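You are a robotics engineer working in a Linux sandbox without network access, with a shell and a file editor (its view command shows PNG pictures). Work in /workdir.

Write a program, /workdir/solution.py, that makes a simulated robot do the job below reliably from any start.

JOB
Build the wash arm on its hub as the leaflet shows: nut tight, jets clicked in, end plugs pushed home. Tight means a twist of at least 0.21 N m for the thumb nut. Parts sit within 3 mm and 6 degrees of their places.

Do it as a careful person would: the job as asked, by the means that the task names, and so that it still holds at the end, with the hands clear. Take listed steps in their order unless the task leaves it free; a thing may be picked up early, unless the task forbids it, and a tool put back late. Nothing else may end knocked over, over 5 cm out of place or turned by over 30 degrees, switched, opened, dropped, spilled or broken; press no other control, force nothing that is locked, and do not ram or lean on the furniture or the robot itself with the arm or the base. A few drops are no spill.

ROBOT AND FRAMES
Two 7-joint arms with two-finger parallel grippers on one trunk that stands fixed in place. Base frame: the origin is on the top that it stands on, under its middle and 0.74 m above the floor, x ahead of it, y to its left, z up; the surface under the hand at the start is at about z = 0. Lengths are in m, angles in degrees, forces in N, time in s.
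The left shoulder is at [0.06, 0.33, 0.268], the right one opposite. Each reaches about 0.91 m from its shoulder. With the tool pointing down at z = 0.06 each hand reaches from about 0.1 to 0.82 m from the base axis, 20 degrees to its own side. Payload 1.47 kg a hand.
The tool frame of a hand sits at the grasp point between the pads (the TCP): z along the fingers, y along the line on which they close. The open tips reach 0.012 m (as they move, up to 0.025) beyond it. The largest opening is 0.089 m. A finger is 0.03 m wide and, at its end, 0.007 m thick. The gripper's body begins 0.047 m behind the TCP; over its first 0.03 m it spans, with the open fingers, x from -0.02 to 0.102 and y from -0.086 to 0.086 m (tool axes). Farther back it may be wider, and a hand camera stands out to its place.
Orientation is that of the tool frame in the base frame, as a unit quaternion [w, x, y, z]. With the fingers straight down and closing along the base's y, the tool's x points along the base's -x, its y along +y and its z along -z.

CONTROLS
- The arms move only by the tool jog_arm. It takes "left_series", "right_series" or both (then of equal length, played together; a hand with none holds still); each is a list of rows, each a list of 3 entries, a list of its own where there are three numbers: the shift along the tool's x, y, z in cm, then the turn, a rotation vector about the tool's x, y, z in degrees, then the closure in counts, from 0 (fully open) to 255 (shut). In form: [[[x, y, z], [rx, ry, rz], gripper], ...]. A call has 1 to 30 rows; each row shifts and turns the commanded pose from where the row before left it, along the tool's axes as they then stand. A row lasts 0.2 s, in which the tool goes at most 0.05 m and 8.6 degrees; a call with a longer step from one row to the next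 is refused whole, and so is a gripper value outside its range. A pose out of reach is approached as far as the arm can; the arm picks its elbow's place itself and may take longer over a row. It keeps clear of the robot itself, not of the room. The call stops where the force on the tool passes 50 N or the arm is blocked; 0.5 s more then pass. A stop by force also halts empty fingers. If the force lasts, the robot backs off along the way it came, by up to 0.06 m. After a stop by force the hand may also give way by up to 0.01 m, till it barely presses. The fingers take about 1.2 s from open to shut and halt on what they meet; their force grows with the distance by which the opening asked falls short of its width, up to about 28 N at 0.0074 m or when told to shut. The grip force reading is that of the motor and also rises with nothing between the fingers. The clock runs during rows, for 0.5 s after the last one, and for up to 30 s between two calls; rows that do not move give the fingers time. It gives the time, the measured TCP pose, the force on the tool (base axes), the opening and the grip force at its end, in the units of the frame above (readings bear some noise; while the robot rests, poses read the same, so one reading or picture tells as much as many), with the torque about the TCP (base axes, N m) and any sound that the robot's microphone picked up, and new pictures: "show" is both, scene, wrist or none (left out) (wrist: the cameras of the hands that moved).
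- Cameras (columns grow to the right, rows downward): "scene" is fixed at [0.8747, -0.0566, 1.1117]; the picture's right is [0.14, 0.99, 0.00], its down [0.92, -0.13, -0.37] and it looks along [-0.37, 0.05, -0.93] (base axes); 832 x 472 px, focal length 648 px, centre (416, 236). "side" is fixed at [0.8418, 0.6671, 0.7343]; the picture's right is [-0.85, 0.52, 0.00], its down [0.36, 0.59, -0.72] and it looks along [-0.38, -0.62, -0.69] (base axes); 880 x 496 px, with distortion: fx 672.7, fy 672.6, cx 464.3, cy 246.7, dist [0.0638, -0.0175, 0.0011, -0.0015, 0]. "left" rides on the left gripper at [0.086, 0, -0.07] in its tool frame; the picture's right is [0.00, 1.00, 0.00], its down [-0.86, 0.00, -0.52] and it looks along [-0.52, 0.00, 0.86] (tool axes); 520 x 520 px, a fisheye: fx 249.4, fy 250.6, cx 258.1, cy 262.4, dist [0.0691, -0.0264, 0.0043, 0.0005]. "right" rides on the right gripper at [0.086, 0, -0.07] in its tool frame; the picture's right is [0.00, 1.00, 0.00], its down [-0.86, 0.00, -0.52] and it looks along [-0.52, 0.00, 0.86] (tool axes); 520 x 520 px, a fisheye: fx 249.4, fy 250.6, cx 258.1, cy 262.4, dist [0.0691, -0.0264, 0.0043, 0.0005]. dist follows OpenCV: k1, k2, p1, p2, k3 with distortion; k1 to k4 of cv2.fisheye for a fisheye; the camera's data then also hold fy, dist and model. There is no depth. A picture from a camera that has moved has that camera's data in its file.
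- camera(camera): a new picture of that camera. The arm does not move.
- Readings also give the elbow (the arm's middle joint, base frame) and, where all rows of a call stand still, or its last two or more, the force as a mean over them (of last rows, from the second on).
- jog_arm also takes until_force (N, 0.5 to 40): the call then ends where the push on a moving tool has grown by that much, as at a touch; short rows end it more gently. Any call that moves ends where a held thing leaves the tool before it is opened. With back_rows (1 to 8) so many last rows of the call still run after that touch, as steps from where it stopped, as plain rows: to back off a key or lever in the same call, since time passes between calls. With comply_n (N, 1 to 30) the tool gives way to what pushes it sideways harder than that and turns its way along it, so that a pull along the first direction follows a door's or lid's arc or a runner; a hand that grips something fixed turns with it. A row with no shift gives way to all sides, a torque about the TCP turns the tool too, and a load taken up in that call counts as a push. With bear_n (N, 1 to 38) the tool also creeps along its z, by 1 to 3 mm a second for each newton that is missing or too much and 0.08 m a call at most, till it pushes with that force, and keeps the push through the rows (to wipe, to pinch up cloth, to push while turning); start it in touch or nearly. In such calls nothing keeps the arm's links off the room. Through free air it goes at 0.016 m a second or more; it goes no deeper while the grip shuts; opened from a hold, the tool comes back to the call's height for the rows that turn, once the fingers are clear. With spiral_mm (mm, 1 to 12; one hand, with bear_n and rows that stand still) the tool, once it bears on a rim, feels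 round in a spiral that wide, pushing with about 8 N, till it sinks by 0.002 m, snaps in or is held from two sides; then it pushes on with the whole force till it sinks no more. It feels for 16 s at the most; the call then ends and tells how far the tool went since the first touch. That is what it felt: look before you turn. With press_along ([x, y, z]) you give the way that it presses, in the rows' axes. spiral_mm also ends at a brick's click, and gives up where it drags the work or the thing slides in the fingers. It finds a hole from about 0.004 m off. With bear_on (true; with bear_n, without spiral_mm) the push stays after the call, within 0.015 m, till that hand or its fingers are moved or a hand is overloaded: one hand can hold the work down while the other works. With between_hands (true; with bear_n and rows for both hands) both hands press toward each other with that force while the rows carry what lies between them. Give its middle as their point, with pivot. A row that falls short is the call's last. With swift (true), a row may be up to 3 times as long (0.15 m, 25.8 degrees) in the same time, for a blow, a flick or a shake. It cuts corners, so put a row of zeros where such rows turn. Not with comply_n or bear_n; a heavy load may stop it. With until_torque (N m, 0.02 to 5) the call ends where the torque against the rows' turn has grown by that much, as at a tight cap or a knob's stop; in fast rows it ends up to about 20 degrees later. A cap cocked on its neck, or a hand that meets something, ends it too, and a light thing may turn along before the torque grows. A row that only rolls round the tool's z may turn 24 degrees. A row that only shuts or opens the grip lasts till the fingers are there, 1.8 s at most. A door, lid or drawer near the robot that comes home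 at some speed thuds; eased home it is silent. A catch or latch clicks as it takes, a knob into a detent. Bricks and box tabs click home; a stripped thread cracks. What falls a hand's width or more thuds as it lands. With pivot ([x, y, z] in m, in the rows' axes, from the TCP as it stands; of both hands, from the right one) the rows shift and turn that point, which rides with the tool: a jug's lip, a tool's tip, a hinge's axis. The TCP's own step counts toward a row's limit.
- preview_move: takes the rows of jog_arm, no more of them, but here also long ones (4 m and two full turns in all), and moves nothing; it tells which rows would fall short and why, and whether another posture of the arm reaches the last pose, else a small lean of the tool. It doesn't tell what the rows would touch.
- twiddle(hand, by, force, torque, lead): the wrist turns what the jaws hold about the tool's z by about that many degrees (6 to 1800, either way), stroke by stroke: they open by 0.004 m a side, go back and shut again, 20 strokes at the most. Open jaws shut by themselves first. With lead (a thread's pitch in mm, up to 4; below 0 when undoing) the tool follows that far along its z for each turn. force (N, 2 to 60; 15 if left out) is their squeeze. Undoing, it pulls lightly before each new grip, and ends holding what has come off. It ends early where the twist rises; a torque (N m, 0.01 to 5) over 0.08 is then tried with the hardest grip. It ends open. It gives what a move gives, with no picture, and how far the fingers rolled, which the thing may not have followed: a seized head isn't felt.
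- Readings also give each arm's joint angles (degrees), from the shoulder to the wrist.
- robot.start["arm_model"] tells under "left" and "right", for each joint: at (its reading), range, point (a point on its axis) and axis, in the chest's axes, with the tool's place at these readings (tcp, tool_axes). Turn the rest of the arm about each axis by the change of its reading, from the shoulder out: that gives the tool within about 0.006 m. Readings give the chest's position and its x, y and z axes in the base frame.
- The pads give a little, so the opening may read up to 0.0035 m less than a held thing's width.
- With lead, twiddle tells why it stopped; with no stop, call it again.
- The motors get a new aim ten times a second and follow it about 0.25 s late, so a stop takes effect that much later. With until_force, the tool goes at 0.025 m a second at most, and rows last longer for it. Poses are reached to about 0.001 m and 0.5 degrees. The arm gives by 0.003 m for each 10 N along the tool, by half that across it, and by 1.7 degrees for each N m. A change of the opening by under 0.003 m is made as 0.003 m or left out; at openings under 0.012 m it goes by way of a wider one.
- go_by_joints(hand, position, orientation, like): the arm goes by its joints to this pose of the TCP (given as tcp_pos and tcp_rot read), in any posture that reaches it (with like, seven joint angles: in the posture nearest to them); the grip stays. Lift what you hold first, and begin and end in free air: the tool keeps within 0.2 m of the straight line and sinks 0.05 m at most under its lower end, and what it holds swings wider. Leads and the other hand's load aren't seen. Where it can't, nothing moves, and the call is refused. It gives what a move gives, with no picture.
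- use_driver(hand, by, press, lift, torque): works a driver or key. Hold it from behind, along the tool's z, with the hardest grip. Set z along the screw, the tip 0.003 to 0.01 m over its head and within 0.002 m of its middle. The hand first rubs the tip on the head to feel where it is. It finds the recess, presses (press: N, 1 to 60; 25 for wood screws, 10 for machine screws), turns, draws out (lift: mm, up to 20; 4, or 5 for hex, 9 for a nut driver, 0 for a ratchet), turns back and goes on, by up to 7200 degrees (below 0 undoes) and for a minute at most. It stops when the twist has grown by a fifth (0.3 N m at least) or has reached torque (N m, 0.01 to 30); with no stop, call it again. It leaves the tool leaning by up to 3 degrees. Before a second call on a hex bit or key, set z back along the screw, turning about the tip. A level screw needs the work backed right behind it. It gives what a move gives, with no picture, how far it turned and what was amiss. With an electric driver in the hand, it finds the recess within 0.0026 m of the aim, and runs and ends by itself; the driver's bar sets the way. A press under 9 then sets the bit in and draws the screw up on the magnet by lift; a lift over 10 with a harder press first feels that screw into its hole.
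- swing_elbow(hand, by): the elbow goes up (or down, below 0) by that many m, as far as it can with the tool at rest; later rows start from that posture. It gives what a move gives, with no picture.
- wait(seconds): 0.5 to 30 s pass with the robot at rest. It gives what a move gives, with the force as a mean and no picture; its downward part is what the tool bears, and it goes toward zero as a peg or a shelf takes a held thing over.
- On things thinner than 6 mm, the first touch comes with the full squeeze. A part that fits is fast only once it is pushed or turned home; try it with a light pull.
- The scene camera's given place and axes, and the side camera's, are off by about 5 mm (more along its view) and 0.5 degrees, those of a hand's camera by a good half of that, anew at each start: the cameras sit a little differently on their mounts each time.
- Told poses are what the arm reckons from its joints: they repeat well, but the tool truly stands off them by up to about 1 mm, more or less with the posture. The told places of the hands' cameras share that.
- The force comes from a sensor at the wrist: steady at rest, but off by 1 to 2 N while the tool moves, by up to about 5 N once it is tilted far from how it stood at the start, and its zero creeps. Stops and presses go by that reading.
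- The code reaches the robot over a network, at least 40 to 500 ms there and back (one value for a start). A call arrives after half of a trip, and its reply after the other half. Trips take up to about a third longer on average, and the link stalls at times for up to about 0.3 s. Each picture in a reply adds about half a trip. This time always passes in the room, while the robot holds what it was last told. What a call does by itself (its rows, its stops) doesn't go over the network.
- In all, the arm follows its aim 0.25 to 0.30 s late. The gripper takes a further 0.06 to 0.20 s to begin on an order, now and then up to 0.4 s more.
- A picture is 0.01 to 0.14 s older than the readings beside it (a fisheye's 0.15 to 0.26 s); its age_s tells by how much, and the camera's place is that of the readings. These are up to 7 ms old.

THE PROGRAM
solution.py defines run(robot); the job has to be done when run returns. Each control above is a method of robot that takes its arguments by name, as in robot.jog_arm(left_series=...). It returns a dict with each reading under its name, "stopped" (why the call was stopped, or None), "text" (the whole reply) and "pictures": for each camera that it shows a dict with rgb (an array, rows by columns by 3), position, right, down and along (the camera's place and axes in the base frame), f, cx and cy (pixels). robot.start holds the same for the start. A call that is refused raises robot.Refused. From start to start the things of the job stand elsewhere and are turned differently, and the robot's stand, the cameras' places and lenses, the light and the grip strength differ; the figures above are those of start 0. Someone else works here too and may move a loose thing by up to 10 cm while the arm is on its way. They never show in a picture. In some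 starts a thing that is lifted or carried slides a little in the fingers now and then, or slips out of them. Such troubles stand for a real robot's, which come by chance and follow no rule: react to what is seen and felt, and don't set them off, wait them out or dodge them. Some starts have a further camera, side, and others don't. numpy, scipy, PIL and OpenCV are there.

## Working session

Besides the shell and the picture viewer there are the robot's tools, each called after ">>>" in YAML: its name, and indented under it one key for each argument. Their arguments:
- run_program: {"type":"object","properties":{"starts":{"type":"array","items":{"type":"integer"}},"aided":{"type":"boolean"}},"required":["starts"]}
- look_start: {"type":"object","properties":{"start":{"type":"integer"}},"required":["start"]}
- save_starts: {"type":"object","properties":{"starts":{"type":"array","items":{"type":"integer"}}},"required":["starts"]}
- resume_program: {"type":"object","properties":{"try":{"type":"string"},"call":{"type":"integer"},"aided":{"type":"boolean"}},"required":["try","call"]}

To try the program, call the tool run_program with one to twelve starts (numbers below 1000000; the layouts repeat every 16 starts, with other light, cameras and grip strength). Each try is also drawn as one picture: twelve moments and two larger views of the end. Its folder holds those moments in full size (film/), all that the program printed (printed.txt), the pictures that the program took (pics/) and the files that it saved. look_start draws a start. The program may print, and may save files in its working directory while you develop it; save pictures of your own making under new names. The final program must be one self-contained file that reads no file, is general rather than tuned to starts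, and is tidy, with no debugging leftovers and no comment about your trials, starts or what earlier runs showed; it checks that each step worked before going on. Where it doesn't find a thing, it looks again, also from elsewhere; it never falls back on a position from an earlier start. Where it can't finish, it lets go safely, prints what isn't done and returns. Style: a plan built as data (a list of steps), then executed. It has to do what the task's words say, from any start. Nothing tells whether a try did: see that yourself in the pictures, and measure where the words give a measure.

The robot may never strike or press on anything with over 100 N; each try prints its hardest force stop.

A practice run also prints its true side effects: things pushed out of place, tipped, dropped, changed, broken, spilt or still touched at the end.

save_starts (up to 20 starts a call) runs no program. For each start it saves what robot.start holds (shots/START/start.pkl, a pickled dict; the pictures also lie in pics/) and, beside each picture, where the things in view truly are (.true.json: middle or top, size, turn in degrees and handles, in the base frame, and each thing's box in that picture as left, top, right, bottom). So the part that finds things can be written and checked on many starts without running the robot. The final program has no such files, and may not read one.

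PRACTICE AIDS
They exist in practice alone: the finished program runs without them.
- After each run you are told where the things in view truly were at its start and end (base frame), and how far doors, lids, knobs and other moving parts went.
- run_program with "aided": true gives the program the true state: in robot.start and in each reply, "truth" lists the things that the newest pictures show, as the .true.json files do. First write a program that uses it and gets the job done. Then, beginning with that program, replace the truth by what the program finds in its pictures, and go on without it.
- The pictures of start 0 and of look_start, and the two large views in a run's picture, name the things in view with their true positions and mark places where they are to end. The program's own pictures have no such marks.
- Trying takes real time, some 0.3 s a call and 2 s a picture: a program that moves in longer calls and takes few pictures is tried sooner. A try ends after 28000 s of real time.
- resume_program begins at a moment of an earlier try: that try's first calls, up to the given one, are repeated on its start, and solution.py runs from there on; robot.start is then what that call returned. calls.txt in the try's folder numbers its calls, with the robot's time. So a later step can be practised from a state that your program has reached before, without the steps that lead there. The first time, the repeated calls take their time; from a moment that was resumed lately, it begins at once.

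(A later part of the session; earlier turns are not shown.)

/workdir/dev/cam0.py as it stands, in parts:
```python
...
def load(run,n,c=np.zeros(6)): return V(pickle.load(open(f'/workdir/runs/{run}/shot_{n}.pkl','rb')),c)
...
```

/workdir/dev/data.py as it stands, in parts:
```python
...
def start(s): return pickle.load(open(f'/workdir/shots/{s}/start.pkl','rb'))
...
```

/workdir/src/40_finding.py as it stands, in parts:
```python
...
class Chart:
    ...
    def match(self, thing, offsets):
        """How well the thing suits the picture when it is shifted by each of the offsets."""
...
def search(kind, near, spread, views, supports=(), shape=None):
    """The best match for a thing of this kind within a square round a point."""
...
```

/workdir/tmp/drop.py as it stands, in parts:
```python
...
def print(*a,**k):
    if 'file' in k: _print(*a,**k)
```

>>> resume_program:
  try: "041_start3015"
  call: 217

```text
start 3015: the program ran to its end; ended at 703 s after 2 calls; force stops 0; side effects: wash arm leaflet is still touched; picture: runs/042_start3015/film.png
truly, at the start (base frame, m): wash arm hub middle [0.462, 0.073, 0.047], turned -141.0 degrees; bearing ring middle [0.46, 0.275, 0.023], turned 90.0 degrees; wash arm middle [0.406, -0.283, 0.026], turned 116.0 degrees; end plug middle [0.4, 0.295, 0.029], turned -90.0 degrees; end plug middle [0.4, 0.365, 0.029], turned 90.0 degrees; brass spacer middle [0.603, 0.359, 0.014], turned 141.0 degrees; blue jet middle [0.511, 0.229, 0.008], turned 143.0 degrees; blue jet middle [0.515, 0.33, 0.021], turned 90.0 degrees; red jet middle [0.563, 0.236, 0.008], turned -4.0 degrees; blue jet middle [0.368, 0.427, 0.008], turned 73.0 degrees; blue jet middle [0.612, 0.425, 0.008], turned 6.0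 degrees; red jet middle [0.515, 0.28, 0.021], turned 90.0 degrees; thumb nut middle [0.481, 0.458, 0.009], turned -131.0 degrees; yellow drying board middle [0.476, -0.269, 0.008], turned 99.0 degrees; green drying board middle [0.48, 0.33, 0.013], turned 90.0 degrees; glass holder middle [0.26, 0.597, 0.035], turned 90.0 degrees
truly, at the end (base frame, m): wash arm hub middle [0.46, 0.077, 0.047], turned -140.0 degrees; bearing ring middle [0.459, 0.077, 0.035], turned 87.0 degrees; wash arm middle [0.46, 0.077, 0.055], turned -179.0 degrees; end plug middle [0.4, 0.295, 0.029], turned -90.0 degrees; end plug middle [0.4, 0.365, 0.029], turned 90.0 degrees; brass spacer middle [0.46, 0.078, 0.076], turned 98.0 degrees; blue jet middle [0.511, 0.229, 0.008], turned 143.0 degrees; blue jet middle [0.515, 0.33, 0.021], turned 90.0 degrees; red jet middle [0.563, 0.236, 0.008], turned -4.0 degrees; blue jet middle [0.368, 0.427, 0.008], turned 73.0 degrees; blue jet middle [0.612, 0.425, 0.008], turned 6.0 degrees; red jet middle [0.515, 0.28, 0.021], turned 90.0 degrees; thumb nut middle [0.46, 0.077, 0.089], turned -123.0 degrees; green drying board middle [0.48, 0.33, 0.013], turned 90.0 degrees; wash arm leaflet middle [0.154, 0.024, 0.133], turned 97.0 degrees; yellow drying board middle [0.476, -0.269, 0.008], turned 99.0 degrees
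os: [0.3935, 0.4437, 0.8697] | left_tcp_rot: [-0.614, 0.699, 0.049, 0.364] | left_force: [-0.2, -0.1, 0.3] | left_ft_torque: [-0.07, 0.04, 0.02] | left_grip_width: 0.046 | left_finger_force: 0.1 | left_joint angles: [23.2, -20.0, 1.0, 75.0, -89.2, 87.4, -0.2] | right_tcp_pos: [0.4606, 0.0802, 0.1222] | right_tcp_rot: [0.01, -0.079, 0.997, 0.011] | right_force: [0.0, 0.6, 0.1] | right_ft_torque: [-0.11, -0.02, -0.01] | right_grip_width: 0.0451 | right_finger_force: 0.0 | right_joint angles: [101.3, 88.1, -102.7, 96.5, 88.0, 101.2, 175.5] | the right forearm leant on something, up to 39 N | hardest press of base, trunk or arm so far: 40 N | stops so far: 1 | stopped: the arm was blocked (upper arm on something outside); the commanded pose is now the measured one | fingers rolled: 206.0 | strokes: 4
clock: 699.7 | left_tcp_pos: [0.3935, 0.4437, 0.8697] | left_tcp_rot: [-0.614, 0.699, 0.049, 0.364] | left_force: [-0.2, 0.0, 0.3] | left_mean force: [-0.15, -0.07, 0.31] | left_ft_torque: [-0.07, 0.04, 0.02] | left_grip_width: 0.046 | left_finger_force: 0.1 | left_joint angles: [23.2, -20.0, 1.0, 75.0, -89.2, 87.4, -0.2] | right_tcp_pos: [0.4605, 0.0801, 0.122] | right_tcp_rot: [0.011, -0.08, 0.997, 0.012] | right_force: [0.0, 1.1, 0.2] | right_mean force: [0.07, 1.17, 0.12] | right_ft_torque: [-0.18, -0.01, -0.01] | right_grip_width: 0.0 | right_finger_force: 22.4 | right_joint angles: [101.3, 88.1, -102.7, 96.6, 88.0, 101.2, 175.4] | the right forearm leant on something, up to 6 N | hardest press of base, trunk or arm so far: 40 N | stops so far: 1 | fingers rolled: 0.0 | strokes: 0 | stopped: the jaws are shut, and hold nothing
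clock: 702.5 | left_tcp_pos: [0.3936, 0.4437, 0.8697] | left_tcp_rot: [-0.614, 0.699, 0.049, 0.364] | left_force: [-0.2, 0.0, 0.1] | left_mean force: [-0.21, -0.02, 0.14] | left_ft_torque: [-0.05, 0.02, 0.01] | left_grip_width: 0.046 | left_finger_force: 0.0 | left_joint angles: [23.2, -20.0, 1.0, 75.0, -89.2, 87.4, -0.2] | right_tcp_pos: [0.4595, 0.0835, 0.1317] | right_tcp_rot: [0.015, -0.08, 0.997, 0.019] | right_force: [-0.1, 1.1, 0.1] | right_mean force: [-0.07, 1.04, 0.07] | right_ft_torque: [-0.18, -0.03, -0.01] | right_grip_width: 0.0 | right_finger_force: 23.0 | right_joint angles: [101.1, 89.5, -105.2, 96.7, 89.9, 103.3, 175.5] | the right forearm leant on something, up to 38 N | hardest press of base, trunk or arm so far: 53 N | stops so far: 1 | fingers rolled: 0.0 | strokes: 0 | stopped: the jaws are shut, and hold nothing
```

```bash
cd /workdir; cp snap/solution_041_plain.py solution.py; for f in runs/0{2,3,4}*/full.txt; do grep -H twiddle $f | sed 's/{.*}//; s/E \[[^]]*\]//; s/F \[[^]]*\]//' | cut -c1-230; done | grep " r twiddle" | tail -60; grep -l "leant" runs/*/full.txt
```

```text
runs/027_start72/full.txt:155 r twiddle  [492.7 -95.2 114.4]  0.0  q [ 33  12  -5 122   2  46 147] fingers rolled: 1080.0 | strokes: 7
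runs/027_start72/full.txt:156 r twiddle  [492.9 -95.6 111.1]  0.0  q [ 33  12  -4 122   2  44 158] fingers rolled: 910.0 | strokes: 6
runs/027_start72/full.txt:157 r twiddle  [492.7 -96.  110.2]  0.0  q [ 28  13   0 122   0  45 114] fingers rolled: 146.0 | strokes: 3 | stopped: the twist at the wrist rose to the torque asked for
runs/027_start74/full.txt:153 r twiddle  [ 483.7 -496.3  113.2]  0.0  q [ -3   7 -19 129   4  45 156] fingers rolled: 1080.0 | strokes: 7
runs/027_start74/full.txt:154 r twiddle  [ 484.  -496.4  109.9]  0.0  q [ -1   7 -21 130   4  43 156] fingers rolled: 900.0 | strokes: 6
runs/027_start74/full.txt:155 r twiddle  [ 483.4 -495.6  109.3]  0.0  q [-10   7 -11 130   2  43  10] fingers rolled: 189.0 | strokes: 4 | stopped: the twist at the wrist rose to the torque asked for
runs/027_start75/full.txt:169 r twiddle  [ 432.6 -567.7  113.8]  0.0  q [-13   4 -19 133   2  42 147] fingers rolled: 1080.0 | strokes: 7
runs/027_start75/full.txt:170 r twiddle  [ 432.6 -567.6  110.2]  0.0  q [-10   5 -22 132   2  44 157] fingers rolled: 910.0 | strokes: 6
runs/027_start75/full.txt:171 r twiddle  [ 432.4 -568.2  109.6]  0.0  q [-12   6 -21 132   2  44 108] fingers rolled: 147.0 | strokes: 3 | stopped: the twist at the wrist rose to the torque asked for
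runs/027_start79/full.txt:136 r twiddle  [ 402.2 -489.1  113.8]  0.0  q [-26  -7   0 146   1  42 154] fingers rolled: 1040.0 | strokes: 7
runs/027_start79/full.txt:137 r twiddle  [ 402.5 -489.   110.9]  0.0  q [-24  -7  -1 146   0  41 155] fingers rolled: 900.0 | strokes: 6
runs/027_start79/full.txt:138 r twiddle  [ 402.  -489.4  110. ]  0.0  q [-14  -7 -12 146  -2  40   2] fingers rolled: 247.0 | strokes: 4 | stopped: the twist at the wrist rose to the torque asked for
runs/028_start83/full.txt:196 r twiddle  [ 441.9 -501.7  114.1]  0.0  q [-14   0 -10 137   0  43 126] fingers rolled: 1080.0 | strokes: 7
runs/028_start83/full.txt:197 r twiddle  [ 442.  -501.5  111.6]  0.0  q [-12   0 -12 138   1  42 146] fingers rolled: 920.0 | strokes: 6
runs/028_start83/full.txt:198 r twiddle  [ 442.1 -501.4  111.2]  0.0  q [-12   1 -12 137   1  42  81] fingers rolled: 148.0 | strokes: 3 | stopped: the twist at the wrist rose to the torque asked for
runs/028_start87/full.txt:157 r twiddle  [462.   72.6 115.5]  0.0  q [ 66  28 -25 101  15  54 175] fingers rolled: 1070.0 | strokes: 7
runs/028_start87/full.txt:158 r twiddle  [461.9  73.5 112.4]  0.0  q [ 56  26 -12 102   7  52 160] fingers rolled: 880.0 | strokes: 6
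runs/028_start87/full.txt:159 r twiddle  [462.6  72.5 111.8]  0.0  q [ 42  26   3 102  -1  52  37] fingers rolled: 225.0 | strokes: 4 | stopped: the twist at the wrist rose to the torque asked for
runs/028_start89/full.txt:163 r twiddle  [497.1 -72.8 114.2]  0.0  q [ 38  15  -8 118   4  47 148] fingers rolled: 1080.0 | strokes: 7
runs/028_start89/full.txt:164 r twiddle  [496.9 -72.8 111.5]  0.0  q [ 37  15  -6 118   3  46 159] fingers rolled: 910.0 | strokes: 6
runs/028_start89/full.txt:165 r twiddle  [496.8 -73.  111.1]  0.0  q [ 16  16  15 119  -6  46 -10] fingers rolled: 183.0 | strokes: 4 | stopped: the twist at the wrist rose to the torque asked for
runs/028_start93/full.txt:122 r twiddle  [ 418.7 -580.9  114.1]  0.0  q [-15   4 -20 133   3  43 143] fingers rolled: 1080.0 | strokes: 7
runs/028_start93/full.txt:123 r twiddle  [ 418.2 -580.4  109.5]  0.0  q [-12   4 -23 135   3  41 154] fingers rolled: 910.0 | strokes: 6
runs/028_start93/full.txt:124 r twiddle  [ 417.8 -580.2  109. ]  0.0  q [-18   4 -17 135   2  41  -7] fingers rolled: 189.0 | strokes: 4 | stopped: the twist at the wrist rose to the torque asked for
runs/029_start88/full.txt:141 r twiddle  [492.9 -94.6 113.2]  0.0  q [ 35  13  -6 121   2  46 147] fingers rolled: 1080.0 | strokes: 7
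runs/029_start88/full.txt:142 r twiddle  [492.5 -94.5 110.7]  0.0  q [ 33  13  -5 121   2  46 158] fingers rolled: 910.0 | strokes: 6
runs/029_start88/full.txt:143 r twiddle  [492.5 -95.1 109.8]  0.0  q [ 29  13   0 121   0  45 116] fingers rolled: 147.0 | strokes: 3 | stopped: the twist at the wrist rose to the torque asked for
runs/029_start90/full.txt:114 r twiddle  [ 484.  -496.   112.7]  0.0  q [ -3   7 -19 129   4  45 156] fingers rolled: 1080.0 | strokes: 7
runs/029_start90/full.txt:115 r twiddle  [ 483.5 -495.8  110.1]  0.0  q [ -1   7 -21 130   3  43 156] fingers rolled: 900.0 | strokes: 6
runs/029_start90/full.txt:116 r twiddle  [ 483.4 -495.8  109.1]  0.0  q [-10   7 -11 130   2  44  11] fingers rolled: 182.0 | strokes: 4 | stopped: the twist at the wrist rose to the torque asked for
runs/029_start91/full.txt:129 r twiddle  [ 432.7 -567.   114. ]  0.0  q [-13   5 -19 132   2  44 146] fingers rolled: 1080.0 | strokes: 7
runs/029_start91/full.txt:130 r twiddle  [ 432.7 -566.9  110.6]  0.0  q [-10   5 -23 133   4  42 155] fingers rolled: 910.0 | strokes: 6
runs/029_start91/full.txt:131 r twiddle  [ 432.7 -566.4  110.2]  0.0  q [-12   5 -21 133   3  42 106] fingers rolled: 146.0 | strokes: 3 | stopped: the twist at the wrist rose to the torque asked for
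runs/029_start94/full.txt:154 r twiddle  [425.5 -48.  113.4]  0.0  q [ 34   8   4 128   0  45 158] fingers rolled: 1050.0 | strokes: 7
runs/029_start94/full.txt:155 r twiddle  [424.9 -47.8 109.4]  0.0  q [ 32   8   6 129  -2  43 160] fingers rolled: 900.0 | strokes: 6
runs/029_start94/full.txt:156 r twiddle  [424.9 -48.3 108.6]  0.0  q [ 18   9  20 128  -5  44 -25] fingers rolled: 210.0 | strokes: 4 | stopped: the twist at the wrist rose to the torque asked for
runs/029_start95/full.txt:136 r twiddle  [ 403.3 -489.2  113.8]  0.0  q [-25  -7   0 145   1  42 154] fingers rolled: 1040.0 | strokes: 7
runs/029_start95/full.txt:137 r twiddle  [ 403.2 -489.   111.1]  0.0  q [-24  -7   0 146  -1  41 156] fingers rolled: 900.0 | strokes: 6
runs/029_start95/full.txt:138 r twiddle  [ 402.8 -488.9  110.9]  0.0  q [-14  -7 -11 146  -2  41   5] fingers rolled: 246.0 | strokes: 4 | stopped: the twist at the wrist rose to the torque asked for
runs/037_start1209/full.txt:128 r twiddle  [496.9 -74.  114.1]  0.0  q [ 38  15  -8 118   3  48 149] fingers rolled: 1080.0 | strokes: 7
runs/037_start1209/full.txt:129 r twiddle  [496.7 -74.2 110.3]  0.0  q [ 37  16  -7 118   3  47 159] fingers rolled: 910.0 | strokes: 6
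runs/037_start1209/full.txt:130 r twiddle  [497.1 -74.  109.6]  0.0  q [ 16  17  15 117  -6  48  -8] fingers rolled: 182.0 | strokes: 4 | stopped: the twist at the wrist rose to the torque asked for
runs/037_start1210/full.txt:144 r twiddle  [ 483.2 -495.6  114.1]  0.0  q [ -3   7 -18 129   3  45 156] fingers rolled: 1080.0 | strokes: 7
runs/037_start1210/full.txt:145 r twiddle  [ 483.5 -495.5  110.9]  0.0  q [ -1   7 -21 130   3  43 156] fingers rolled: 900.0 | strokes: 6
runs/037_start1210/full.txt:146 r twiddle  [ 483.6 -495.6  109.7]  0.0  q [-10   7 -11 130   2  43   9] fingers rolled: 189.0 | strokes: 4 | stopped: the twist at the wrist rose to the torque asked for
runs/037_start1215/full.txt:154 r twiddle  [ 402.5 -489.5  115. ]  0.0  q [-26  -7   0 145   1  42 154] fingers rolled: 1040.0 | strokes: 7
runs/037_start1215/full.txt:155 r twiddle  [ 402.4 -489.2  111.3]  0.0  q [-24  -7  -1 146  -1  40 155] fingers rolled: 900.0 | strokes: 6
runs/037_start1215/full.txt:156 r twiddle  [ 402.3 -489.1  110.8]  0.0  q [-13  -7 -12 146  -3  40   6] fingers rolled: 246.0 | strokes: 4 | stopped: the twist at the wrist rose to the torque asked for
runs/023_start57/full.txt
runs/027_start66/full.txt
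runs/027_start69/full.txt
runs/027_start70/full.txt
runs/037_start1206/full.txt
```

```bash
cd /workdir && grep -H "leant" runs/*/full.txt | sed 's/{.*}//; s/E \[[^]]*\]//' | cut -c1-330; for f in runs/0{28,29,37}*/full.txt; do grep -H -B1 -m1 twiddle $f | sed 's/{.*}//; s/E \[[^]]*\]//; s/F \[[^]]*\]//' | cut -c1-140 | head -1;  grep -H " l twiddle" $f | sed 's/{.*}//; s/E \[[^]]*\]//; s/F \[[^]]*\]//' | cut -c1-140; done; python3 - <<'E'
import pickle
s=pickle.load(open('/workdir/shots/0/start.pkl','rb')); print(s['arm_model']['right']['range'],s['arm_model']['left']['range'])
E
```

```text
runs/023_start57/full.txt:477 l jog_arm  [386.4 -69.3  71.4]  0.1 F [-0.9 -0.2  0.4] q [ 50  21   0 117   0  42  50] left joints allow a turn about the tool's z of: [260.0, -160.0] | the right upper arm leant on something, up to 7 N | hardest press of base, trunk or arm so far: 46 N | stops so far: 1
runs/027_start66/full.txt:389 r go_by_joints  [ 544.1 -231.   142.4]  0.2 F [ 0.5  0.2 -0.7] q [-32  55  32  79  30 102 -79] the right upper arm leant on something, up to 5 N
runs/027_start69/full.txt:307 l jog_arm  [ 548.3 -154.7   84.6]  0.0 F [-0.3 -1.   1.7] q [  20   65    7   73   87   83 -138] the left upper arm leant on something, up to 20 N | stopped in row 6 (left hand): the force on the tool changed by as much as was asked; the commanded pose now lies on the row's line, as far along as the
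runs/027_start70/full.txt:111 l go_by_joints  [698.3 529.8 305.7]  0.2 F [ 0.5 -0.4 -0.5] q [-11  16 -20 108 -78 -17  18] the left upper arm leant on something, up to 8 N
runs/037_start1206/full.txt:136 l twiddle  [454.6  -5.9 108.5]  0.0 F [-0.1  0.4  0.1] q [  -2   25   46  114  -24   51 -174] the left upper arm leant on something, up to 6 N | fingers rolled: 930.0 | strokes: 6
runs/028_start80/full.txt-139 l jog_arm  [424.  -94.  117.6]  0.2  q [ 46  24   4 105  -2  52 -90] 
runs/028_start80/full.txt:140 l twiddle  [424.2 -94.1 113.7]  0.0  q [  14   31   41  104  -24   55 -146] fingers rolled: 970.0 | strokes: 6
runs/028_start80/full.txt:141 l twiddle  [424.4 -94.5 110.1]  0.0  q [   7   35   50  103  -32   57 -171] fingers rolled: 930.0 | strokes: 6
runs/028_start80/full.txt:142 l twiddle  [423.9 -95.1 109.6]  0.0  q [ 24  28  29 104 -17  53 -59] fingers rolled: 279.0 | strokes: 4 | stop
runs/028_start81/full.txt-116 l jog_arm  [514.3 -66.8 116.3]  0.3  q [40 32  1 92  0 56 41] 
runs/028_start81/full.txt:117 l twiddle  [515.1 -67.  113.4]  0.0  q [  13   38   36   90  -25   60 -124] fingers rolled: 1080.0 | strokes: 
runs/028_start81/full.txt:118 l twiddle  [514.7 -66.8 110.6]  0.0  q [   7   41   44   90  -31   62 -160] fingers rolled: 940.0 | strokes: 6
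runs/028_start81/full.txt:119 l twiddle  [513.9 -67.1 110.3]  0.0  q [  13   38   36   91  -25   59 -116] fingers rolled: 148.0 | strokes: 3
runs/028_start83/full.txt-195 r jog_arm  [ 441.9 -501.4  117.9]  0.1  q [-22   0  -2 137   0  43 -54] 
runs/028_start84/full.txt-123 l jog_arm  [535.   22.1 117.4]  0.2  q [ 34  25  -1 103   1  52  32] 
runs/028_start84/full.txt:124 l twiddle  [534.9  21.2 113.7]  0.0  q [   3   30   36  101  -22   56 -133] fingers rolled: 1080.0 | strokes: 
runs/028_start84/full.txt:125 l twiddle  [534.9  21.8 111.3]  0.0  q [  -4   34   44  101  -28   57 -170] fingers rolled: 940.0 | strokes: 6
runs/028_start84/full.txt:126 l twiddle  [535.1  21.4 111.1]  0.0  q [   2   31   36  102  -22   55 -126] fingers rolled: 148.0 | strokes: 3
runs/028_start87/full.txt-156 r jog_arm  [460.6  73.  117.1]  0.2  q [ 45  25   1 102   0  52  15] 
runs/028_start89/full.txt-162 r jog_arm  [496.4 -72.7 117.4]  0.3  q [ 31  15  -1 118   0  48 -30] 
runs/028_start92/full.txt-163 l jog_arm  [ 376.2 -113.1  117.5]  0.2  q [ 52  21   2 108  -1  51  -5] 
runs/028_start92/full.txt:164 l twiddle  [ 376.5 -113.3  115.7]  0.0  q [  13   30   47  107  -26   55 -148] fingers rolled: 1060.0 | stroke
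runs/028_start92/full.txt:165 l twiddle  [ 375.9 -114.2  115.8]  0.0  q [   9   33   53  106  -31   57 -165] fingers rolled: 920.0 | strokes
runs/028_start92/full.txt:166 l twiddle  [ 376.7 -112.3  115.8]  0.0  q [ 30  24  28 108 -14  52 -30] fingers rolled: 182.0 | strokes: 4 | s
runs/028_start93/full.txt-121 r jog_arm  [ 418.  -580.3  117.4]  0.2  q [-32   3  -3 133   0  44 -35] 
runs/029_start82/full.txt-155 l jog_arm  [ 539.2 -129.5  117.6]  0.3  q [ 42  45   3  69  -2  66 -75] 
runs/029_start82/full.txt:156 l twiddle  [ 538.7 -129.5  114.4]  0.0  q [  23   50   34   70  -28   68 -153] fingers rolled: 990.0 | strokes
runs/029_start82/full.txt:157 l twiddle  [ 538.3 -128.3  112.2]  0.0  q [  20   51   38   71  -32   68 -162] fingers rolled: 910.0 | strokes
runs/029_start82/full.txt:158 l twiddle  [ 538.7 -129.7  112. ]  0.0  q [ 33  46  18  71 -15  64 -45] fingers rolled: 278.0 | strokes: 4 | s
runs/029_start85/full.txt-118 l jog_arm  [451.9 -70.6 117.4]  0.3  q [  42   24    4  104   -2   52 -113] 
runs/029_start85/full.txt:119 l twiddle  [451.4 -70.6 114.4]  0.0  q [  11   30   40  103  -24   55 -149] fingers rolled: 950.0 | strokes: 6
runs/029_start85/full.txt:120 l twiddle  [451.6 -71.1 111. ]  0.0  q [   5   34   48  103  -30   56 -165] fingers rolled: 920.0 | strokes: 6
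runs/029_start85/full.txt:121 l twiddle  [450.5 -71.6 110.4]  0.0  q [ 20  27  30 105 -18  52 -68] fingers rolled: 304.0 | strokes: 4 | stop
runs/029_start86/full.txt-149 l jog_arm  [454.5  -6.5 117.5]  0.2  q [ 55  18 -15 114   6  49  56] 
runs/029_start86/full.txt:150 l twiddle  [453.4  -7.8 115.2]  0.0  q [  14   20   29  113  -12   51 -111] fingers rolled: 1080.0 | strokes: 
runs/029_start86/full.txt:151 l twiddle  [454.1  -6.8 111.7]  0.0  q [  -2   25   46  113  -23   52 -174] fingers rolled: 970.0 | strokes: 6
runs/029_start86/full.txt:152 l twiddle  [453.6  -7.7 111.8]  0.0  q [ 11  21  32 114 -14  50 -90] fingers rolled: 145.0 | strokes: 3 | stop
runs/029_start88/full.txt-140 r jog_arm  [492.7 -94.6 117.4]  0.3  q [ 29  12  -1 121   0  46 -32] 
runs/029_start90/full.txt-113 r jog_arm  [ 482.9 -495.6  117.6]  0.1  q [-20   6  -1 130   0  45 -22] 
runs/029_start91/full.txt-128 r jog_arm  [ 433.2 -567.5  118. ]  0.2  q [-31   4  -1 132   0  44 -33] 
runs/029_start94/full.txt-153 r jog_arm  [424.8 -48.2 117.4]  0.3  q [ 36   7   2 128   0  45   7] 
runs/029_start95/full.txt-135 r jog_arm  [ 403.3 -489.   117.3]  0.2  q [-24  -7  -1 145   0  42  15] 
runs/037_start1201/full.txt-218 l jog_arm  [514.4 -66.7 117.6]  0.3  q [42 32 -1 92  0 56 70] 
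runs/037_start1201/full.txt:219 l twiddle  [515.4 -67.  114.8]  0.0  q [ 16  37  32  91 -22  59 -97] fingers rolled: 1080.0 | strokes: 7
runs/037_start1201/full.txt:220 l twiddle  [514.5 -67.  111.2]  0.0  q [   7   41   44   91  -32   61 -161] fingers rolled: 970.0 | strokes:
runs/037_start1201/full.txt:221 l twiddle  [514.4 -67.2 111.6]  0.0  q [ 21  35  26  92 -17  57 -64] fingers rolled: 114.0 | strokes: 3 | st
runs/037_start1204/full.txt-112 l jog_arm  [535.5  21.1 118.3]  0.3  q [ 33  25   0 102   0  53  33] 
runs/037_start1204/full.txt:113 l twiddle  [535.6  21.2 115. ]  0.0  q [   2   30   36  102  -21   55 -133] fingers rolled: 1080.0 | strokes
runs/037_start1204/full.txt:114 l twiddle  [535.3  21.  111.4]  0.0  q [  -4   34   44  102  -28   56 -170] fingers rolled: 940.0 | strokes:
runs/037_start1204/full.txt:115 l twiddle  [534.3  21.4 111.6]  0.0  q [   2   30   36  102  -22   55 -127] fingers rolled: 146.0 | strokes:
runs/037_start1205/full.txt-120 l jog_arm  [451.3 -71.3 117.7]  0.2  q [ 44  24   2 104  -1  52   6] 
runs/037_start1205/full.txt:121 l twiddle  [450.8 -71.3 114.8]  0.0  q [   8   31   44  104  -27   55 -156] fingers rolled: 1080.0 | strokes
runs/037_start1205/full.txt:122 l twiddle  [450.5 -70.7 112.3]  0.0  q [   4   34   48  104  -30   56 -165] fingers rolled: 910.0 | strokes:
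runs/037_start1205/full.txt:123 l twiddle  [450.8 -70.6 112.2]  0.0  q [ 27  26  22 104 -12  52 -22] fingers rolled: 183.0 | strokes: 4 | st
runs/037_start1206/full.txt-134 l jog_arm  [454.7  -5.6 117.6]  0.2  q [ 42  17  -1 115   0  48 -59] 
runs/037_start1206/full.txt:135 l twiddle  [454.2  -5.6 113.4]  0.0  q [   6   22   37  114  -17   51 -148] fingers rolled: 1000.0 | strokes
runs/037_start1206/full.txt:136 l twiddle  [454.6  -5.9 108.5]  0.0  q [  -2   25   46  114  -24   51 -174] the left upper arm leant on some
runs/037_start1206/full.txt:137 l twiddle  [454.4  -5.6 108.6]  0.0  q [ 20  19  22 115 -10  47 -25] fingers rolled: 245.0 | strokes: 4 | st
runs/037_start1209/full.txt-127 r jog_arm  [496.1 -74.4 117.2]  0.2  q [ 30  15   0 118   0  47 -29] 
runs/037_start1210/full.txt-143 r jog_arm  [ 483.8 -495.7  117.9]  0.3  q [-21   6   0 129   0  45 -22] 
runs/037_start1215/full.txt-153 r jog_arm  [ 402.7 -488.4  117.4]  0.3  q [-24  -7  -1 145   0  42  15] 
[[-175.0, 175.0], [-116.0, 118.0], [-175.0, 175.0], [-3.0, 181.0], [-175.0, 175.0], [-95.0, 178.0], [-175.0, 175.0]] [[-175.0, 175.0], [-116.0, 118.0], [-175.0, 175.0], [-3.0, 181.0], [-175.0, 175.0], [-95.0, 178.0], [-175.0, 175.0]]
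```

```bash
cd /workdir && cat > tmp/p_tw.py <<'E'
import numpy as np
def run(robot):
    side = 'left' if robot.start['left_tcp_pos'][2] < .2 else 'right'
    def show(tag,r):
        x=' | '.join(l[:70] for l in r['text'].split('\n') if l and not l.startswith(('left_','right_','left joints','right joints','clock','chest','picture','truth','truly')))
        print(tag,round(r['clock']),np.round(r[side+'_joint angles']).astype(int).tolist(),np.round(np.array(r[side+'_tcp_pos'])*1000,1).tolist(),round(r[side+'_grip_width']*1000),x)
        return r
    def roll(deg,grip):
        n=int(abs(deg)//23)+1
        return robot.jog_arm(**{side+'_series':[[[0,0,0],[0,0,deg/n],grip]]*n})
    r=show('start',robot.start)
    grip=int(255*(1-.044/.089))
    sgn=1 if side=='right' else -1
    r=show('centre',roll(-90-sgn*r[side+'_joint angles'][6],grip))
    for i in range(20):
        r=show('tw',robot.twiddle(hand=side, by=150, force=25, torque=0.33, lead=1.25))
        if r['stopped']: break
        r=roll(-90-sgn*r[side+'_joint angles'][6],grip)
        if i%4==0: show('  back',r)
E
cp tmp/p_tw.py solution.py
```

```text
(no output)
```

>>> resume_program:
  try: "041_start3014"
  call: 149

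```text
start 3014: the program ran to its end; ended at 563 s after 30 calls; force stops 0; side effects: none; picture: runs/043_start3014/film.png
truly, at the start (base frame, m): wash arm hub middle [0.454, -0.007, 0.047], turned 95.0 degrees; bearing ring middle [0.444, 0.258, 0.023], turned 100.0 degrees; wash arm middle [0.457, -0.294, 0.026], turned -116.0 degrees; end plug middle [0.386, 0.238, 0.029], turned -59.0 degrees; end plug middle [0.355, 0.385, 0.029], turned -25.0 degrees; brass spacer middle [0.374, 0.311, 0.022], turned -143.0 degrees; blue jet middle [0.538, 0.331, 0.021], turned 100.0 degrees; blue jet middle [0.489, 0.322, 0.021], turned 100.0 degrees; red jet middle [0.547, 0.281, 0.021], turned 100.0 degrees; blue jet middle [0.48, 0.371, 0.021], turned 100.0 degrees; blue jet middle [0.53, 0.38, 0.021], turned 100.0 degrees; red jet middle [0.498, 0.273, 0.021], turned 100.0 degrees; thumb nut middle [0.529, 0.428, 0.012], turned -8.0 degrees; yellow drying board middle [0.481, -0.263, 0.008], turned 75.0 degrees; green drying board middle [0.455, 0.316, 0.013], turned 100.0 degrees; wash arm leaflet middle [0.165, 0.018, 0.133], turned 90.0 degrees
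truly, at the end (base frame, m): wash arm hub middle [0.454, -0.007, 0.047], turned 95.0 degrees; bearing ring middle [0.454, -0.007, 0.035], turned 104.0 degrees; wash arm middle [0.454, -0.007, 0.055], turned -160.0 degrees; end plug middle [0.386, 0.238, 0.029], turned -59.0 degrees; end plug middle [0.355, 0.385, 0.029], turned -25.0 degrees; brass spacer middle [0.454, -0.007, 0.076], turned -98.0 degrees; blue jet middle [0.538, 0.331, 0.021], turned 100.0 degrees; blue jet middle [0.489, 0.322, 0.021], turned 100.0 degrees; red jet middle [0.547, 0.281, 0.021], turned 100.0 degrees; blue jet middle [0.48, 0.371, 0.021], turned 100.0 degrees; blue jet middle [0.53, 0.38, 0.021], turned 100.0 degrees; red jet middle [0.498, 0.273, 0.021], turned 100.0 degrees; thumb nut middle [0.454, -0.007, 0.088], turned -126.0 degrees; yellow drying board middle [0.481, -0.263, 0.008], turned 75.0 degrees; wash arm leaflet middle [0.165, 0.018, 0.133], turned 90.0 degrees; green drying board middle [0.455, 0.316, 0.013], turned 100.0 degrees
start 393 [40, 17, 0, 115, 0, 49, 61] [454.3, -6.8, 117.4] 46 
centre 394 [44, 17, -3, 115, 1, 49, 89] [454.4, -6.9, 117.7] 46 
tw 403 [21, 18, 21, 115, -9, 49, -54] [453.9, -6.6, 117.0] 45 fingers rolled: 150.0 | strokes: 2
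  back 405 [38, 17, 2, 115, -1, 48, 84] [454.1, -6.1, 117.2] 45 
tw 414 [19, 18, 23, 115, -9, 49, -60] [453.8, -7.2, 116.8] 47 fingers rolled: 150.0 | strokes: 2
tw 425 [18, 18, 24, 115, -10, 49, -60] [454.2, -5.9, 116.1] 48 fingers rolled: 150.0 | strokes: 2
tw 436 [17, 18, 25, 115, -10, 49, -60] [453.8, -6.9, 116.0] 46 fingers rolled: 150.0 | strokes: 2
tw 447 [17, 19, 25, 115, -10, 49, -60] [453.8, -6.9, 115.2] 47 fingers rolled: 150.0 | strokes: 2
  back 449 [36, 17, 5, 115, -2, 48, 84] [453.6, -6.6, 115.5] 44 
tw 457 [16, 19, 26, 115, -11, 49, -60] [453.9, -6.6, 115.2] 48 fingers rolled: 150.0 | strokes: 2
tw 468 [16, 19, 26, 115, -11, 49, -60] [453.9, -6.7, 114.5] 47 fingers rolled: 150.0 | strokes: 2
tw 479 [16, 19, 26, 115, -11, 48, -60] [453.7, -6.9, 113.9] 46 fingers rolled: 150.0 | strokes: 2
tw 490 [16, 19, 26, 115, -11, 49, -60] [454.2, -5.6, 114.0] 48 fingers rolled: 150.0 | strokes: 2
  back 492 [35, 17, 6, 115, -2, 48, 84] [453.9, -5.5, 114.2] 44 
tw 501 [16, 19, 27, 115, -11, 49, -59] [453.8, -7.3, 113.7] 48 fingers rolled: 150.0 | strokes: 2
tw 512 [16, 19, 27, 115, -11, 48, -60] [453.6, -7.2, 113.1] 45 fingers rolled: 150.0 | strokes: 2
tw 523 [15, 19, 27, 115, -11, 48, -60] [454.1, -5.7, 112.7] 48 fingers rolled: 150.0 | strokes: 2
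tw 534 [15, 19, 27, 115, -11, 48, -60] [453.5, -7.3, 113.0] 48 fingers rolled: 150.0 | strokes: 2
  back 536 [35, 17, 6, 115, -3, 48, 84] [453.8, -7.0, 112.7] 44 
tw 544 [15, 19, 27, 115, -11, 48, -60] [453.7, -6.4, 112.3] 45 fingers rolled: 150.0 | strokes: 2
tw 563 [22, 18, 20, 115, -8, 48, -11] [453.8, -6.9, 112.1] 48 fingers rolled: 83.0 | strokes: 3 | stopped: the twist at the wrist rose to the torque asked for
```

```bash
cd /workdir && cp snap/solution_041_plain.py solution.py; grep -h twiddle runs/*/full.txt | grep -o "stopped: .*" | cut -c1-110 | sort | uniq -c; for f in runs/0{2,3}*/log.txt; do grep -H "slipped out" $f | cut -c1-150; done | grep -v "runs/03[89]"; sed -n 1,124p src/10_geometry.py | grep -n "def between" -A10
```

```text
     31 stopped: the twist at the wrist rose to the torque asked for
runs/022_start49/log.txt:[82 225s c73 r405] SETBACK the spacer slipped out of the fingers < call < jog < leave < take < fetch < fit_part < carry_out <
runs/022_start49/log.txt:[98 262s c82 r454] SETBACK the spacer slipped out of the fingers < call < jog < look < approach < seat_part < fit_part < carr
runs/028_start83/log.txt:[240 755s c209 r1183] SETBACK the blue jet slipped out of the fingers < call < go_by_joints < go < start_on < approach < seat
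runs/028_start89/log.txt:[84 241s c100 r450] SETBACK the spacer slipped out of the fingers < call < jog < leave < take < fetch < fit_part < carry_out
runs/029_start88/log.txt:[161 601s c172 r886] SETBACK the blue jet slipped out of the fingers < call < go_by_joints < go < start_on < approach < seat_
runs/029_start94/log.txt:[170 598s c134 r929] SETBACK the blue jet slipped out of the fingers < call < jog < leave < take < fetch < fit_part < carry_o
runs/029_start94/log.txt:[203 675s c157 r1041] SETBACK the blue jet slipped out of the fingers < call < go_by_joints < go < start_on < approach < seat
runs/029_start94/log.txt:[455 1378s c459 r1989] SETBACK the blue jet slipped out of the fingers < call < go_by_joints < go < start_on < approach < sea
runs/037_start1201/log.txt:[36 133s c61 r315] SETBACK the ring slipped out of the fingers < call < go_by_joints < go < start_on < approach < seat_part
runs/037_start1201/log.txt:[254 863s c226 r1334] SETBACK the blue jet slipped out of the fingers < call < go_by_joints < go < start_on < approach < se
runs/037_start1201/log.txt:[502 1441s c340 r1953] SETBACK the red jet slipped out of the fingers < call < jog < move < feel < lay_down < regrip
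runs/037_start1209/log.txt:[302 889s c228 r1456] SETBACK the red jet slipped out of the fingers < call < go_by_joints < go < start_on < approach < sea
runs/037_start1209/log.txt:[538 1350s c324 r2060] SETBACK the plug slipped out of the fingers < call < go_by_joints < go < start_on < lay_down < let_g
runs/037_start1209/log.txt:[713 2152s c794 r3080] SETBACK the plug slipped out of the fingers < call < jog < leave < take < regrip < fetch < fit_part
runs/037_start1210/log.txt:[327 908s c205 r1376] SETBACK the red jet slipped out of the fingers < call < jog < leave < take < fetch < fit_part < carry
runs/037_start1211/log.txt:[61 181s c88 r430] SETBACK the arm slipped out of the fingers < call < go_by_joints < go < start_on < lay_down < let_go
62:def between(start, end, step, degrees):
63-    """Poses on the straight way from start to end, no further apart than the step and the angle."""
64-    twist, count = twist_between(start, end), int(max(apart(start, end) / (step, degrees))) + 1
65-    return [nudged(start, twist * (index + 1) / count) for index in range(count)]
66-
67-
68-def inverse(pose):
69-    return frame(pose[:3, :3].T, -pose[:3, :3].T @ origin(pose))
70-
71-
72-def origin(pose):
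```

```bash
cd /workdir && python3 - <<'E'
import re,glob,numpy as np
for f in sorted(glob.glob('runs/0[23]*/log.txt')):
    if re.search('runs/03[89]',f): continue
    L=open(f).read().split('\n')
    try: F={int(l.split()[0]):l for l in open(f.replace('log.txt','full.txt')) if l[:1].isdigit()}
    except: continue
    for i,l in enumerate(L):
        m=re.match(r'\[(\d+) .*SETBACK the (.*) slipped',l)
        if not m: continue
        c,kind=int(m[1]),m[2]
        def pos(c): 
            x=re.search(r'\} \[([^\]]*)\]',F[c]); return np.array(x[1].split(),float)
        hit=[k for k in range(c-6,c+1) if k in F and ('left the tool' in F[k] or 'thud' in F[k])]
        k=hit[0] if hit else c
        nxt=next((x for x in L[i:] if re.search(r'part '+kind+r' \[',x)),'')
        print(f[5:-8],kind,F[k].split()[2],'from',pos(k-1),'stop',pos(k),'found',re.findall(r'\[[^\]]*\]',nxt)[1:2])
E
python3 - <<'E'
import re,numpy as np
# speed of joint moves
import glob
rows=[]
for run in ['037_start1205','037_start1206','037_start1204']:
    T={int(l.split()[0]):float(l.split()[1]) for l in open(f'/workdir/runs/{run}/calls.txt')}
    F=[l for l in open(f'/workdir/runs/{run}/full.txt') if l[:1].isdigit()]
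    for a,b in zip(F,F[1:]):
        if 'go_by_joints' in b and 'go_by_joints' in a and a.split()[1]==b.split()[1]:
            p=[np.array(re.search(r'\} \[([^\]]*)\]',x)[1].split(),float) for x in (a,b)]
            q=[np.array(re.search(r'q \[([^\]]*)\]',x)[1].split(),float) for x in (a,b)]
            n=int(b.split()[0]); rows.append((np.linalg.norm(p[1]-p[0]),np.abs(q[1]-q[0]).max(),T[n]-T[n-1]))
rows=np.array(sorted(rows)); print(rows[::max(1,len(rows)//25)].round(1))
E
```

```text
[[ 36.   64.    2.1]
 [ 52.3  66.    2. ]
 [ 64.3  40.    2. ]
 [ 74.5  65.    2.1]
 [103.4  10.    1.3]
 [132.4  42.    2. ]
 [159.9  40.    1.6]
 [233.1  34.    1.7]
 [256.9  50.    2. ]
 [264.5  30.    2.5]
 [303.4  30.    1.6]
 [306.6  30.    2.6]
 [309.7  30.    1.4]
 [320.5  29.    1.7]
 [322.8  29.    2.5]
 [327.8  29.    1.8]
 [340.6  29.    2.5]
 [343.4  44.    2. ]
 [346.   29.    2.2]
 [347.7  30.    1.7]
 [353.4  77.    2.5]
 [358.4  30.    2.5]
 [363.9  45.    1.7]
 [366.4  30.    2.5]
 [368.   43.    2. ]
 [376.4  39.    1.8]
 [385.   45.    1.7]
 [399.8  46.    1.8]
 [460.6  44.    2. ]
 [462.7  61.    2.4]
 [468.3  56.    2.4]
 [472.9  46.    2.7]
 [490.1  46.    2.9]]Traceback (most recent call last):
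  File "<stdin>", line 16, in <module>
KeyError: 240
```

```bash
cd /workdir && python3 - <<'E'
import re,glob,numpy as np
for f in sorted(glob.glob('runs/0[23]*/log.txt')):
    if re.search('runs/03[89]',f): continue
    L=open(f).read().split('\n')
    try: F={int(l.split()[0]):l for l in open(f.replace('log.txt','full.txt')) if l[:1].isdigit()}
    except: continue
    for i,l in enumerate(L):
        m=re.match(r'\[(\d+) .*SETBACK the (.*) slipped',l)
        if not m: continue
        c,kind=int(m[1]),m[2]
        def pos(c):
            while c not in F: c-=1
            x=re.search(r'\} \[([^\]]*)\]',F[c]); return np.array(x[1].split(),float)
        nxt=next((x for x in L[i:] if re.search(r'part '+kind+r' \[',x)),'')
        goal=next((x for x in L[i::-1] if 'route' in x),'')
        print(f[5:-8],kind,l.split('<')[2],'before',pos(c-1),'goal',re.findall(r'\[[^\]]*\]',goal)[1:3],'next',pos(c+1),'found',re.findall(r'\[[^\]]*\]',nxt)[1:2])
E
```

```text
028_start83 blue jet  go_by_joints  before [ 515.1 -169.3  149.8] goal ['[ 394.1 -500.9   95.3]', '[ 0.  0. -1.]'] next [ 482.6 -415.1  159.9] found ['[ 515.  -219.5   20.8]']
028_start89 spacer  jog  before [460.  230.1  44.2] goal ['[459.4 230.3  44.3]', '[ 0. -0. -1.]'] next [459.4 229.8 139.5] found ['[477.3 240.4  22. ]']
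029_start88 blue jet  go_by_joints  before [537.   53.  127.9] goal ['[540.5 -76.3  84.5]', '[ 0. -1.  0.]'] next [558.1  22.9 149.3] found ['[605.7 272.2   8.1]']
029_start94 blue jet  jog  before [564.8 230.   44.6] goal ['[565.  229.9  44.8]', '[ 0. -0. -1.]'] next [564.5 230.  137.6] found ['[515.4 230.5  21.2]']
029_start94 blue jet  go_by_joints  before [564.5 280.5 149.6] goal ['[376.7 -47.4  95.3]', '[-0.  0. -1.]'] next [515.5 177.3 145.7] found ['[502.5 332.8   8. ]']
029_start94 blue jet  go_by_joints  before [ 527.8 -229.6  348.1] goal ['[343.5 -79.5  84.8]', '[-0.4  0.9 -0. ]'] next [ 486.5 -429.4  312.7] found ['[ 436.8 -195.     8.2]']
037_start1201 ring  go_by_joints  before [459.5 174.5 140.1] goal ['[519.3 -68.5  57.6]', '[ 0.  0. -1.]'] next [468.9 -19.  180.1] found ['[468.7 -27.5  16.6]']
037_start1201 blue jet  go_by_joints  before [564.4 280.4 149.2] goal ['[466.5 -65.7  95.3]', '[-0.  0. -1.]'] next [514.8 101.6 157.4] found ['[610.7 201.3   8. ]']
037_start1201 red jet  jog  before [551.5  71.5  58.3] goal ['[551.5  71.7  28.1]', '[-0.  0. -1.]'] next [553.5  70.3  38.6] found ['[555.8  66.    8.1]']
037_start1209 red jet  go_by_joints  before [564.8 180.5 149.4] goal ['[627.1 -69.4  95.8]', '[-0. -0. -1.]'] next [631.5 122.8 370.9] found ['[515.6 180.1  21.1]']
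037_start1209 plug  go_by_joints  before [399.7 172.1 141.8] goal ['[519.7  72.1  27.4]', '[ 0. -0. -1.]'] next [399.8 171.9 141.4] found ['[411.   90.   14.2]']
037_start1209 plug  jog  before [412.1  89.   32.9] goal ['[411.9  89.8  33.2]', '[-0.  0. -1.]'] next [411.9  89.3 147. ] found ['[451.2 127.3  19. ]']
037_start1210 red jet  jog  before [ 464.7 -270.    44.2] goal ['[ 465.3 -269.7   44.6]', '[ 0. -0. -1.]'] next [ 464.6 -270.   149.6] found ['[ 514.1 -273.4   21. ]']
037_start1211 arm  go_by_joints  before [ 453.6 -865.1  156.9] goal ['[ 454.2 -862.2   42.2]', '[ 0.   0.1 -1. ]'] next [ 587.4 -685.6  374.1] found []
```

```bash
cd /workdir && cat > dev/t_carry.py <<'E'
import re,glob,sys,numpy as np
n=0;H=[]
for f in sorted(glob.glob(f'runs/{sys.argv[1]}/log.txt')):
    L=open(f).read().split('\n')
    F={int(l.split()[0]):l for l in open(f.replace('log.txt','full.txt')) if l[:1].isdigit()}
    for i,l in enumerate(L):
        if ' took w' not in l: continue
        c0=int(l[1:].split()[0]); side=next(x for x in L[i::-1] if ' route ' in x).split('route ')[1][0]
        kind=re.search(r'part (.*?) \[',next(x for x in L[i::-1] if ' part ' in x))[1]
        e=next((x for x in L[i+1:] if '   load [' in x or 'feel 3 ' in x or 'slipped' in x),None)
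        if not e: continue
        c1=int(e[1:].split()[0])
        P=[np.array(re.search(r'\} \[([^\]]*)\]',F[c])[1].split(),float) for c in range(c0,c1+1) if c in F and F[c].split()[1]==side and (c==c0 or 'go_by' in F[c])]
        if len(P)<2: continue
        P=np.array(P); H.append(P[:,2].max())
        if P[:,2].max()>260 or P[:,0].max()>670: print(f[5:-8],kind,side,P.round().astype(int).tolist())
print(len(H),np.percentile(H,[10,50,75,90,95]))
E
python3 dev/t_carry.py '037*'; python3 dev/t_carry.py '029*' | tail -25
```

```text
037_start1201 plug r [[399, 171, 141], [619, -6, 135], [737, -238, 141]]
037_start1204 plug l [[400, 388, 142], [726, 227, 141]]
037_start1205 blue jet r [[555, 52, 141], [546, 44, 217], [484, -56, 156], [482, -101, 189], [553, -204, 268], [557, -218, 169]]
037_start1205 red jet r [[548, 65, 142], [538, 55, 216], [474, -47, 156], [482, -99, 193], [559, -238, 271], [557, -254, 169]]
037_start1205 red jet l [[672, 130, 141], [549, 140, 88], [445, 122, 104], [394, 103, 169]]
037_start1206 nut l [[520, 465, 144], [517, 337, 430], [472, 64, 188]]
037_start1206 plug l [[375, 376, 142], [473, 310, 402], [598, 323, 441], [683, 157, 141]]
037_start1209 red jet l [[565, 77, 142], [583, 89, 307], [582, 165, 430], [578, 261, 428], [557, 264, 298], [436, 134, 160]]
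037_start1210 plug r [[358, -249, 144], [552, -492, 270], [586, -758, 142]]
104 [141.7   168.85  181.725 189.54  266.41 ]
029_start82 red jet l [[564, 84, 142], [548, 31, 109], [560, -19, 108], [608, -42, 133], [683, -16, 169]]
029_start85 blue jet r [[509, 76, 141], [500, 68, 214], [470, -22, 161], [458, -64, 165], [493, -108, 208], [557, -201, 269], [562, -215, 170]]
029_start85 red jet l [[673, 130, 145], [593, -3, 106], [615, -90, 169]]
029_start85 plug r [[430, 150, 141], [591, -21, 140], [676, -236, 141]]
029_start86 plug l [[375, 375, 141], [695, 298, 238], [762, 322, 294], [765, 342, 280], [670, 174, 141]]
029_start88 red jet r [[415, 93, 141], [457, 38, 142], [502, 3, 183], [586, -56, 172], [677, -169, 169]]
029_start94 blue jet r [[534, 61, 141], [498, 49, 286], [385, -30, 202], [354, -47, 248], [406, -116, 336], [426, -134, 168]]
029_start94 blue jet l [[675, 272, 143], [554, -15, 142]]
029_start94 blue jet r [[540, 64, 142], [528, -230, 348]]
029_start94 red jet r [[518, 75, 141], [509, -230, 297], [290, -174, 169]]
117 [141.7  169.1  181.8  191.9  246.12]
```

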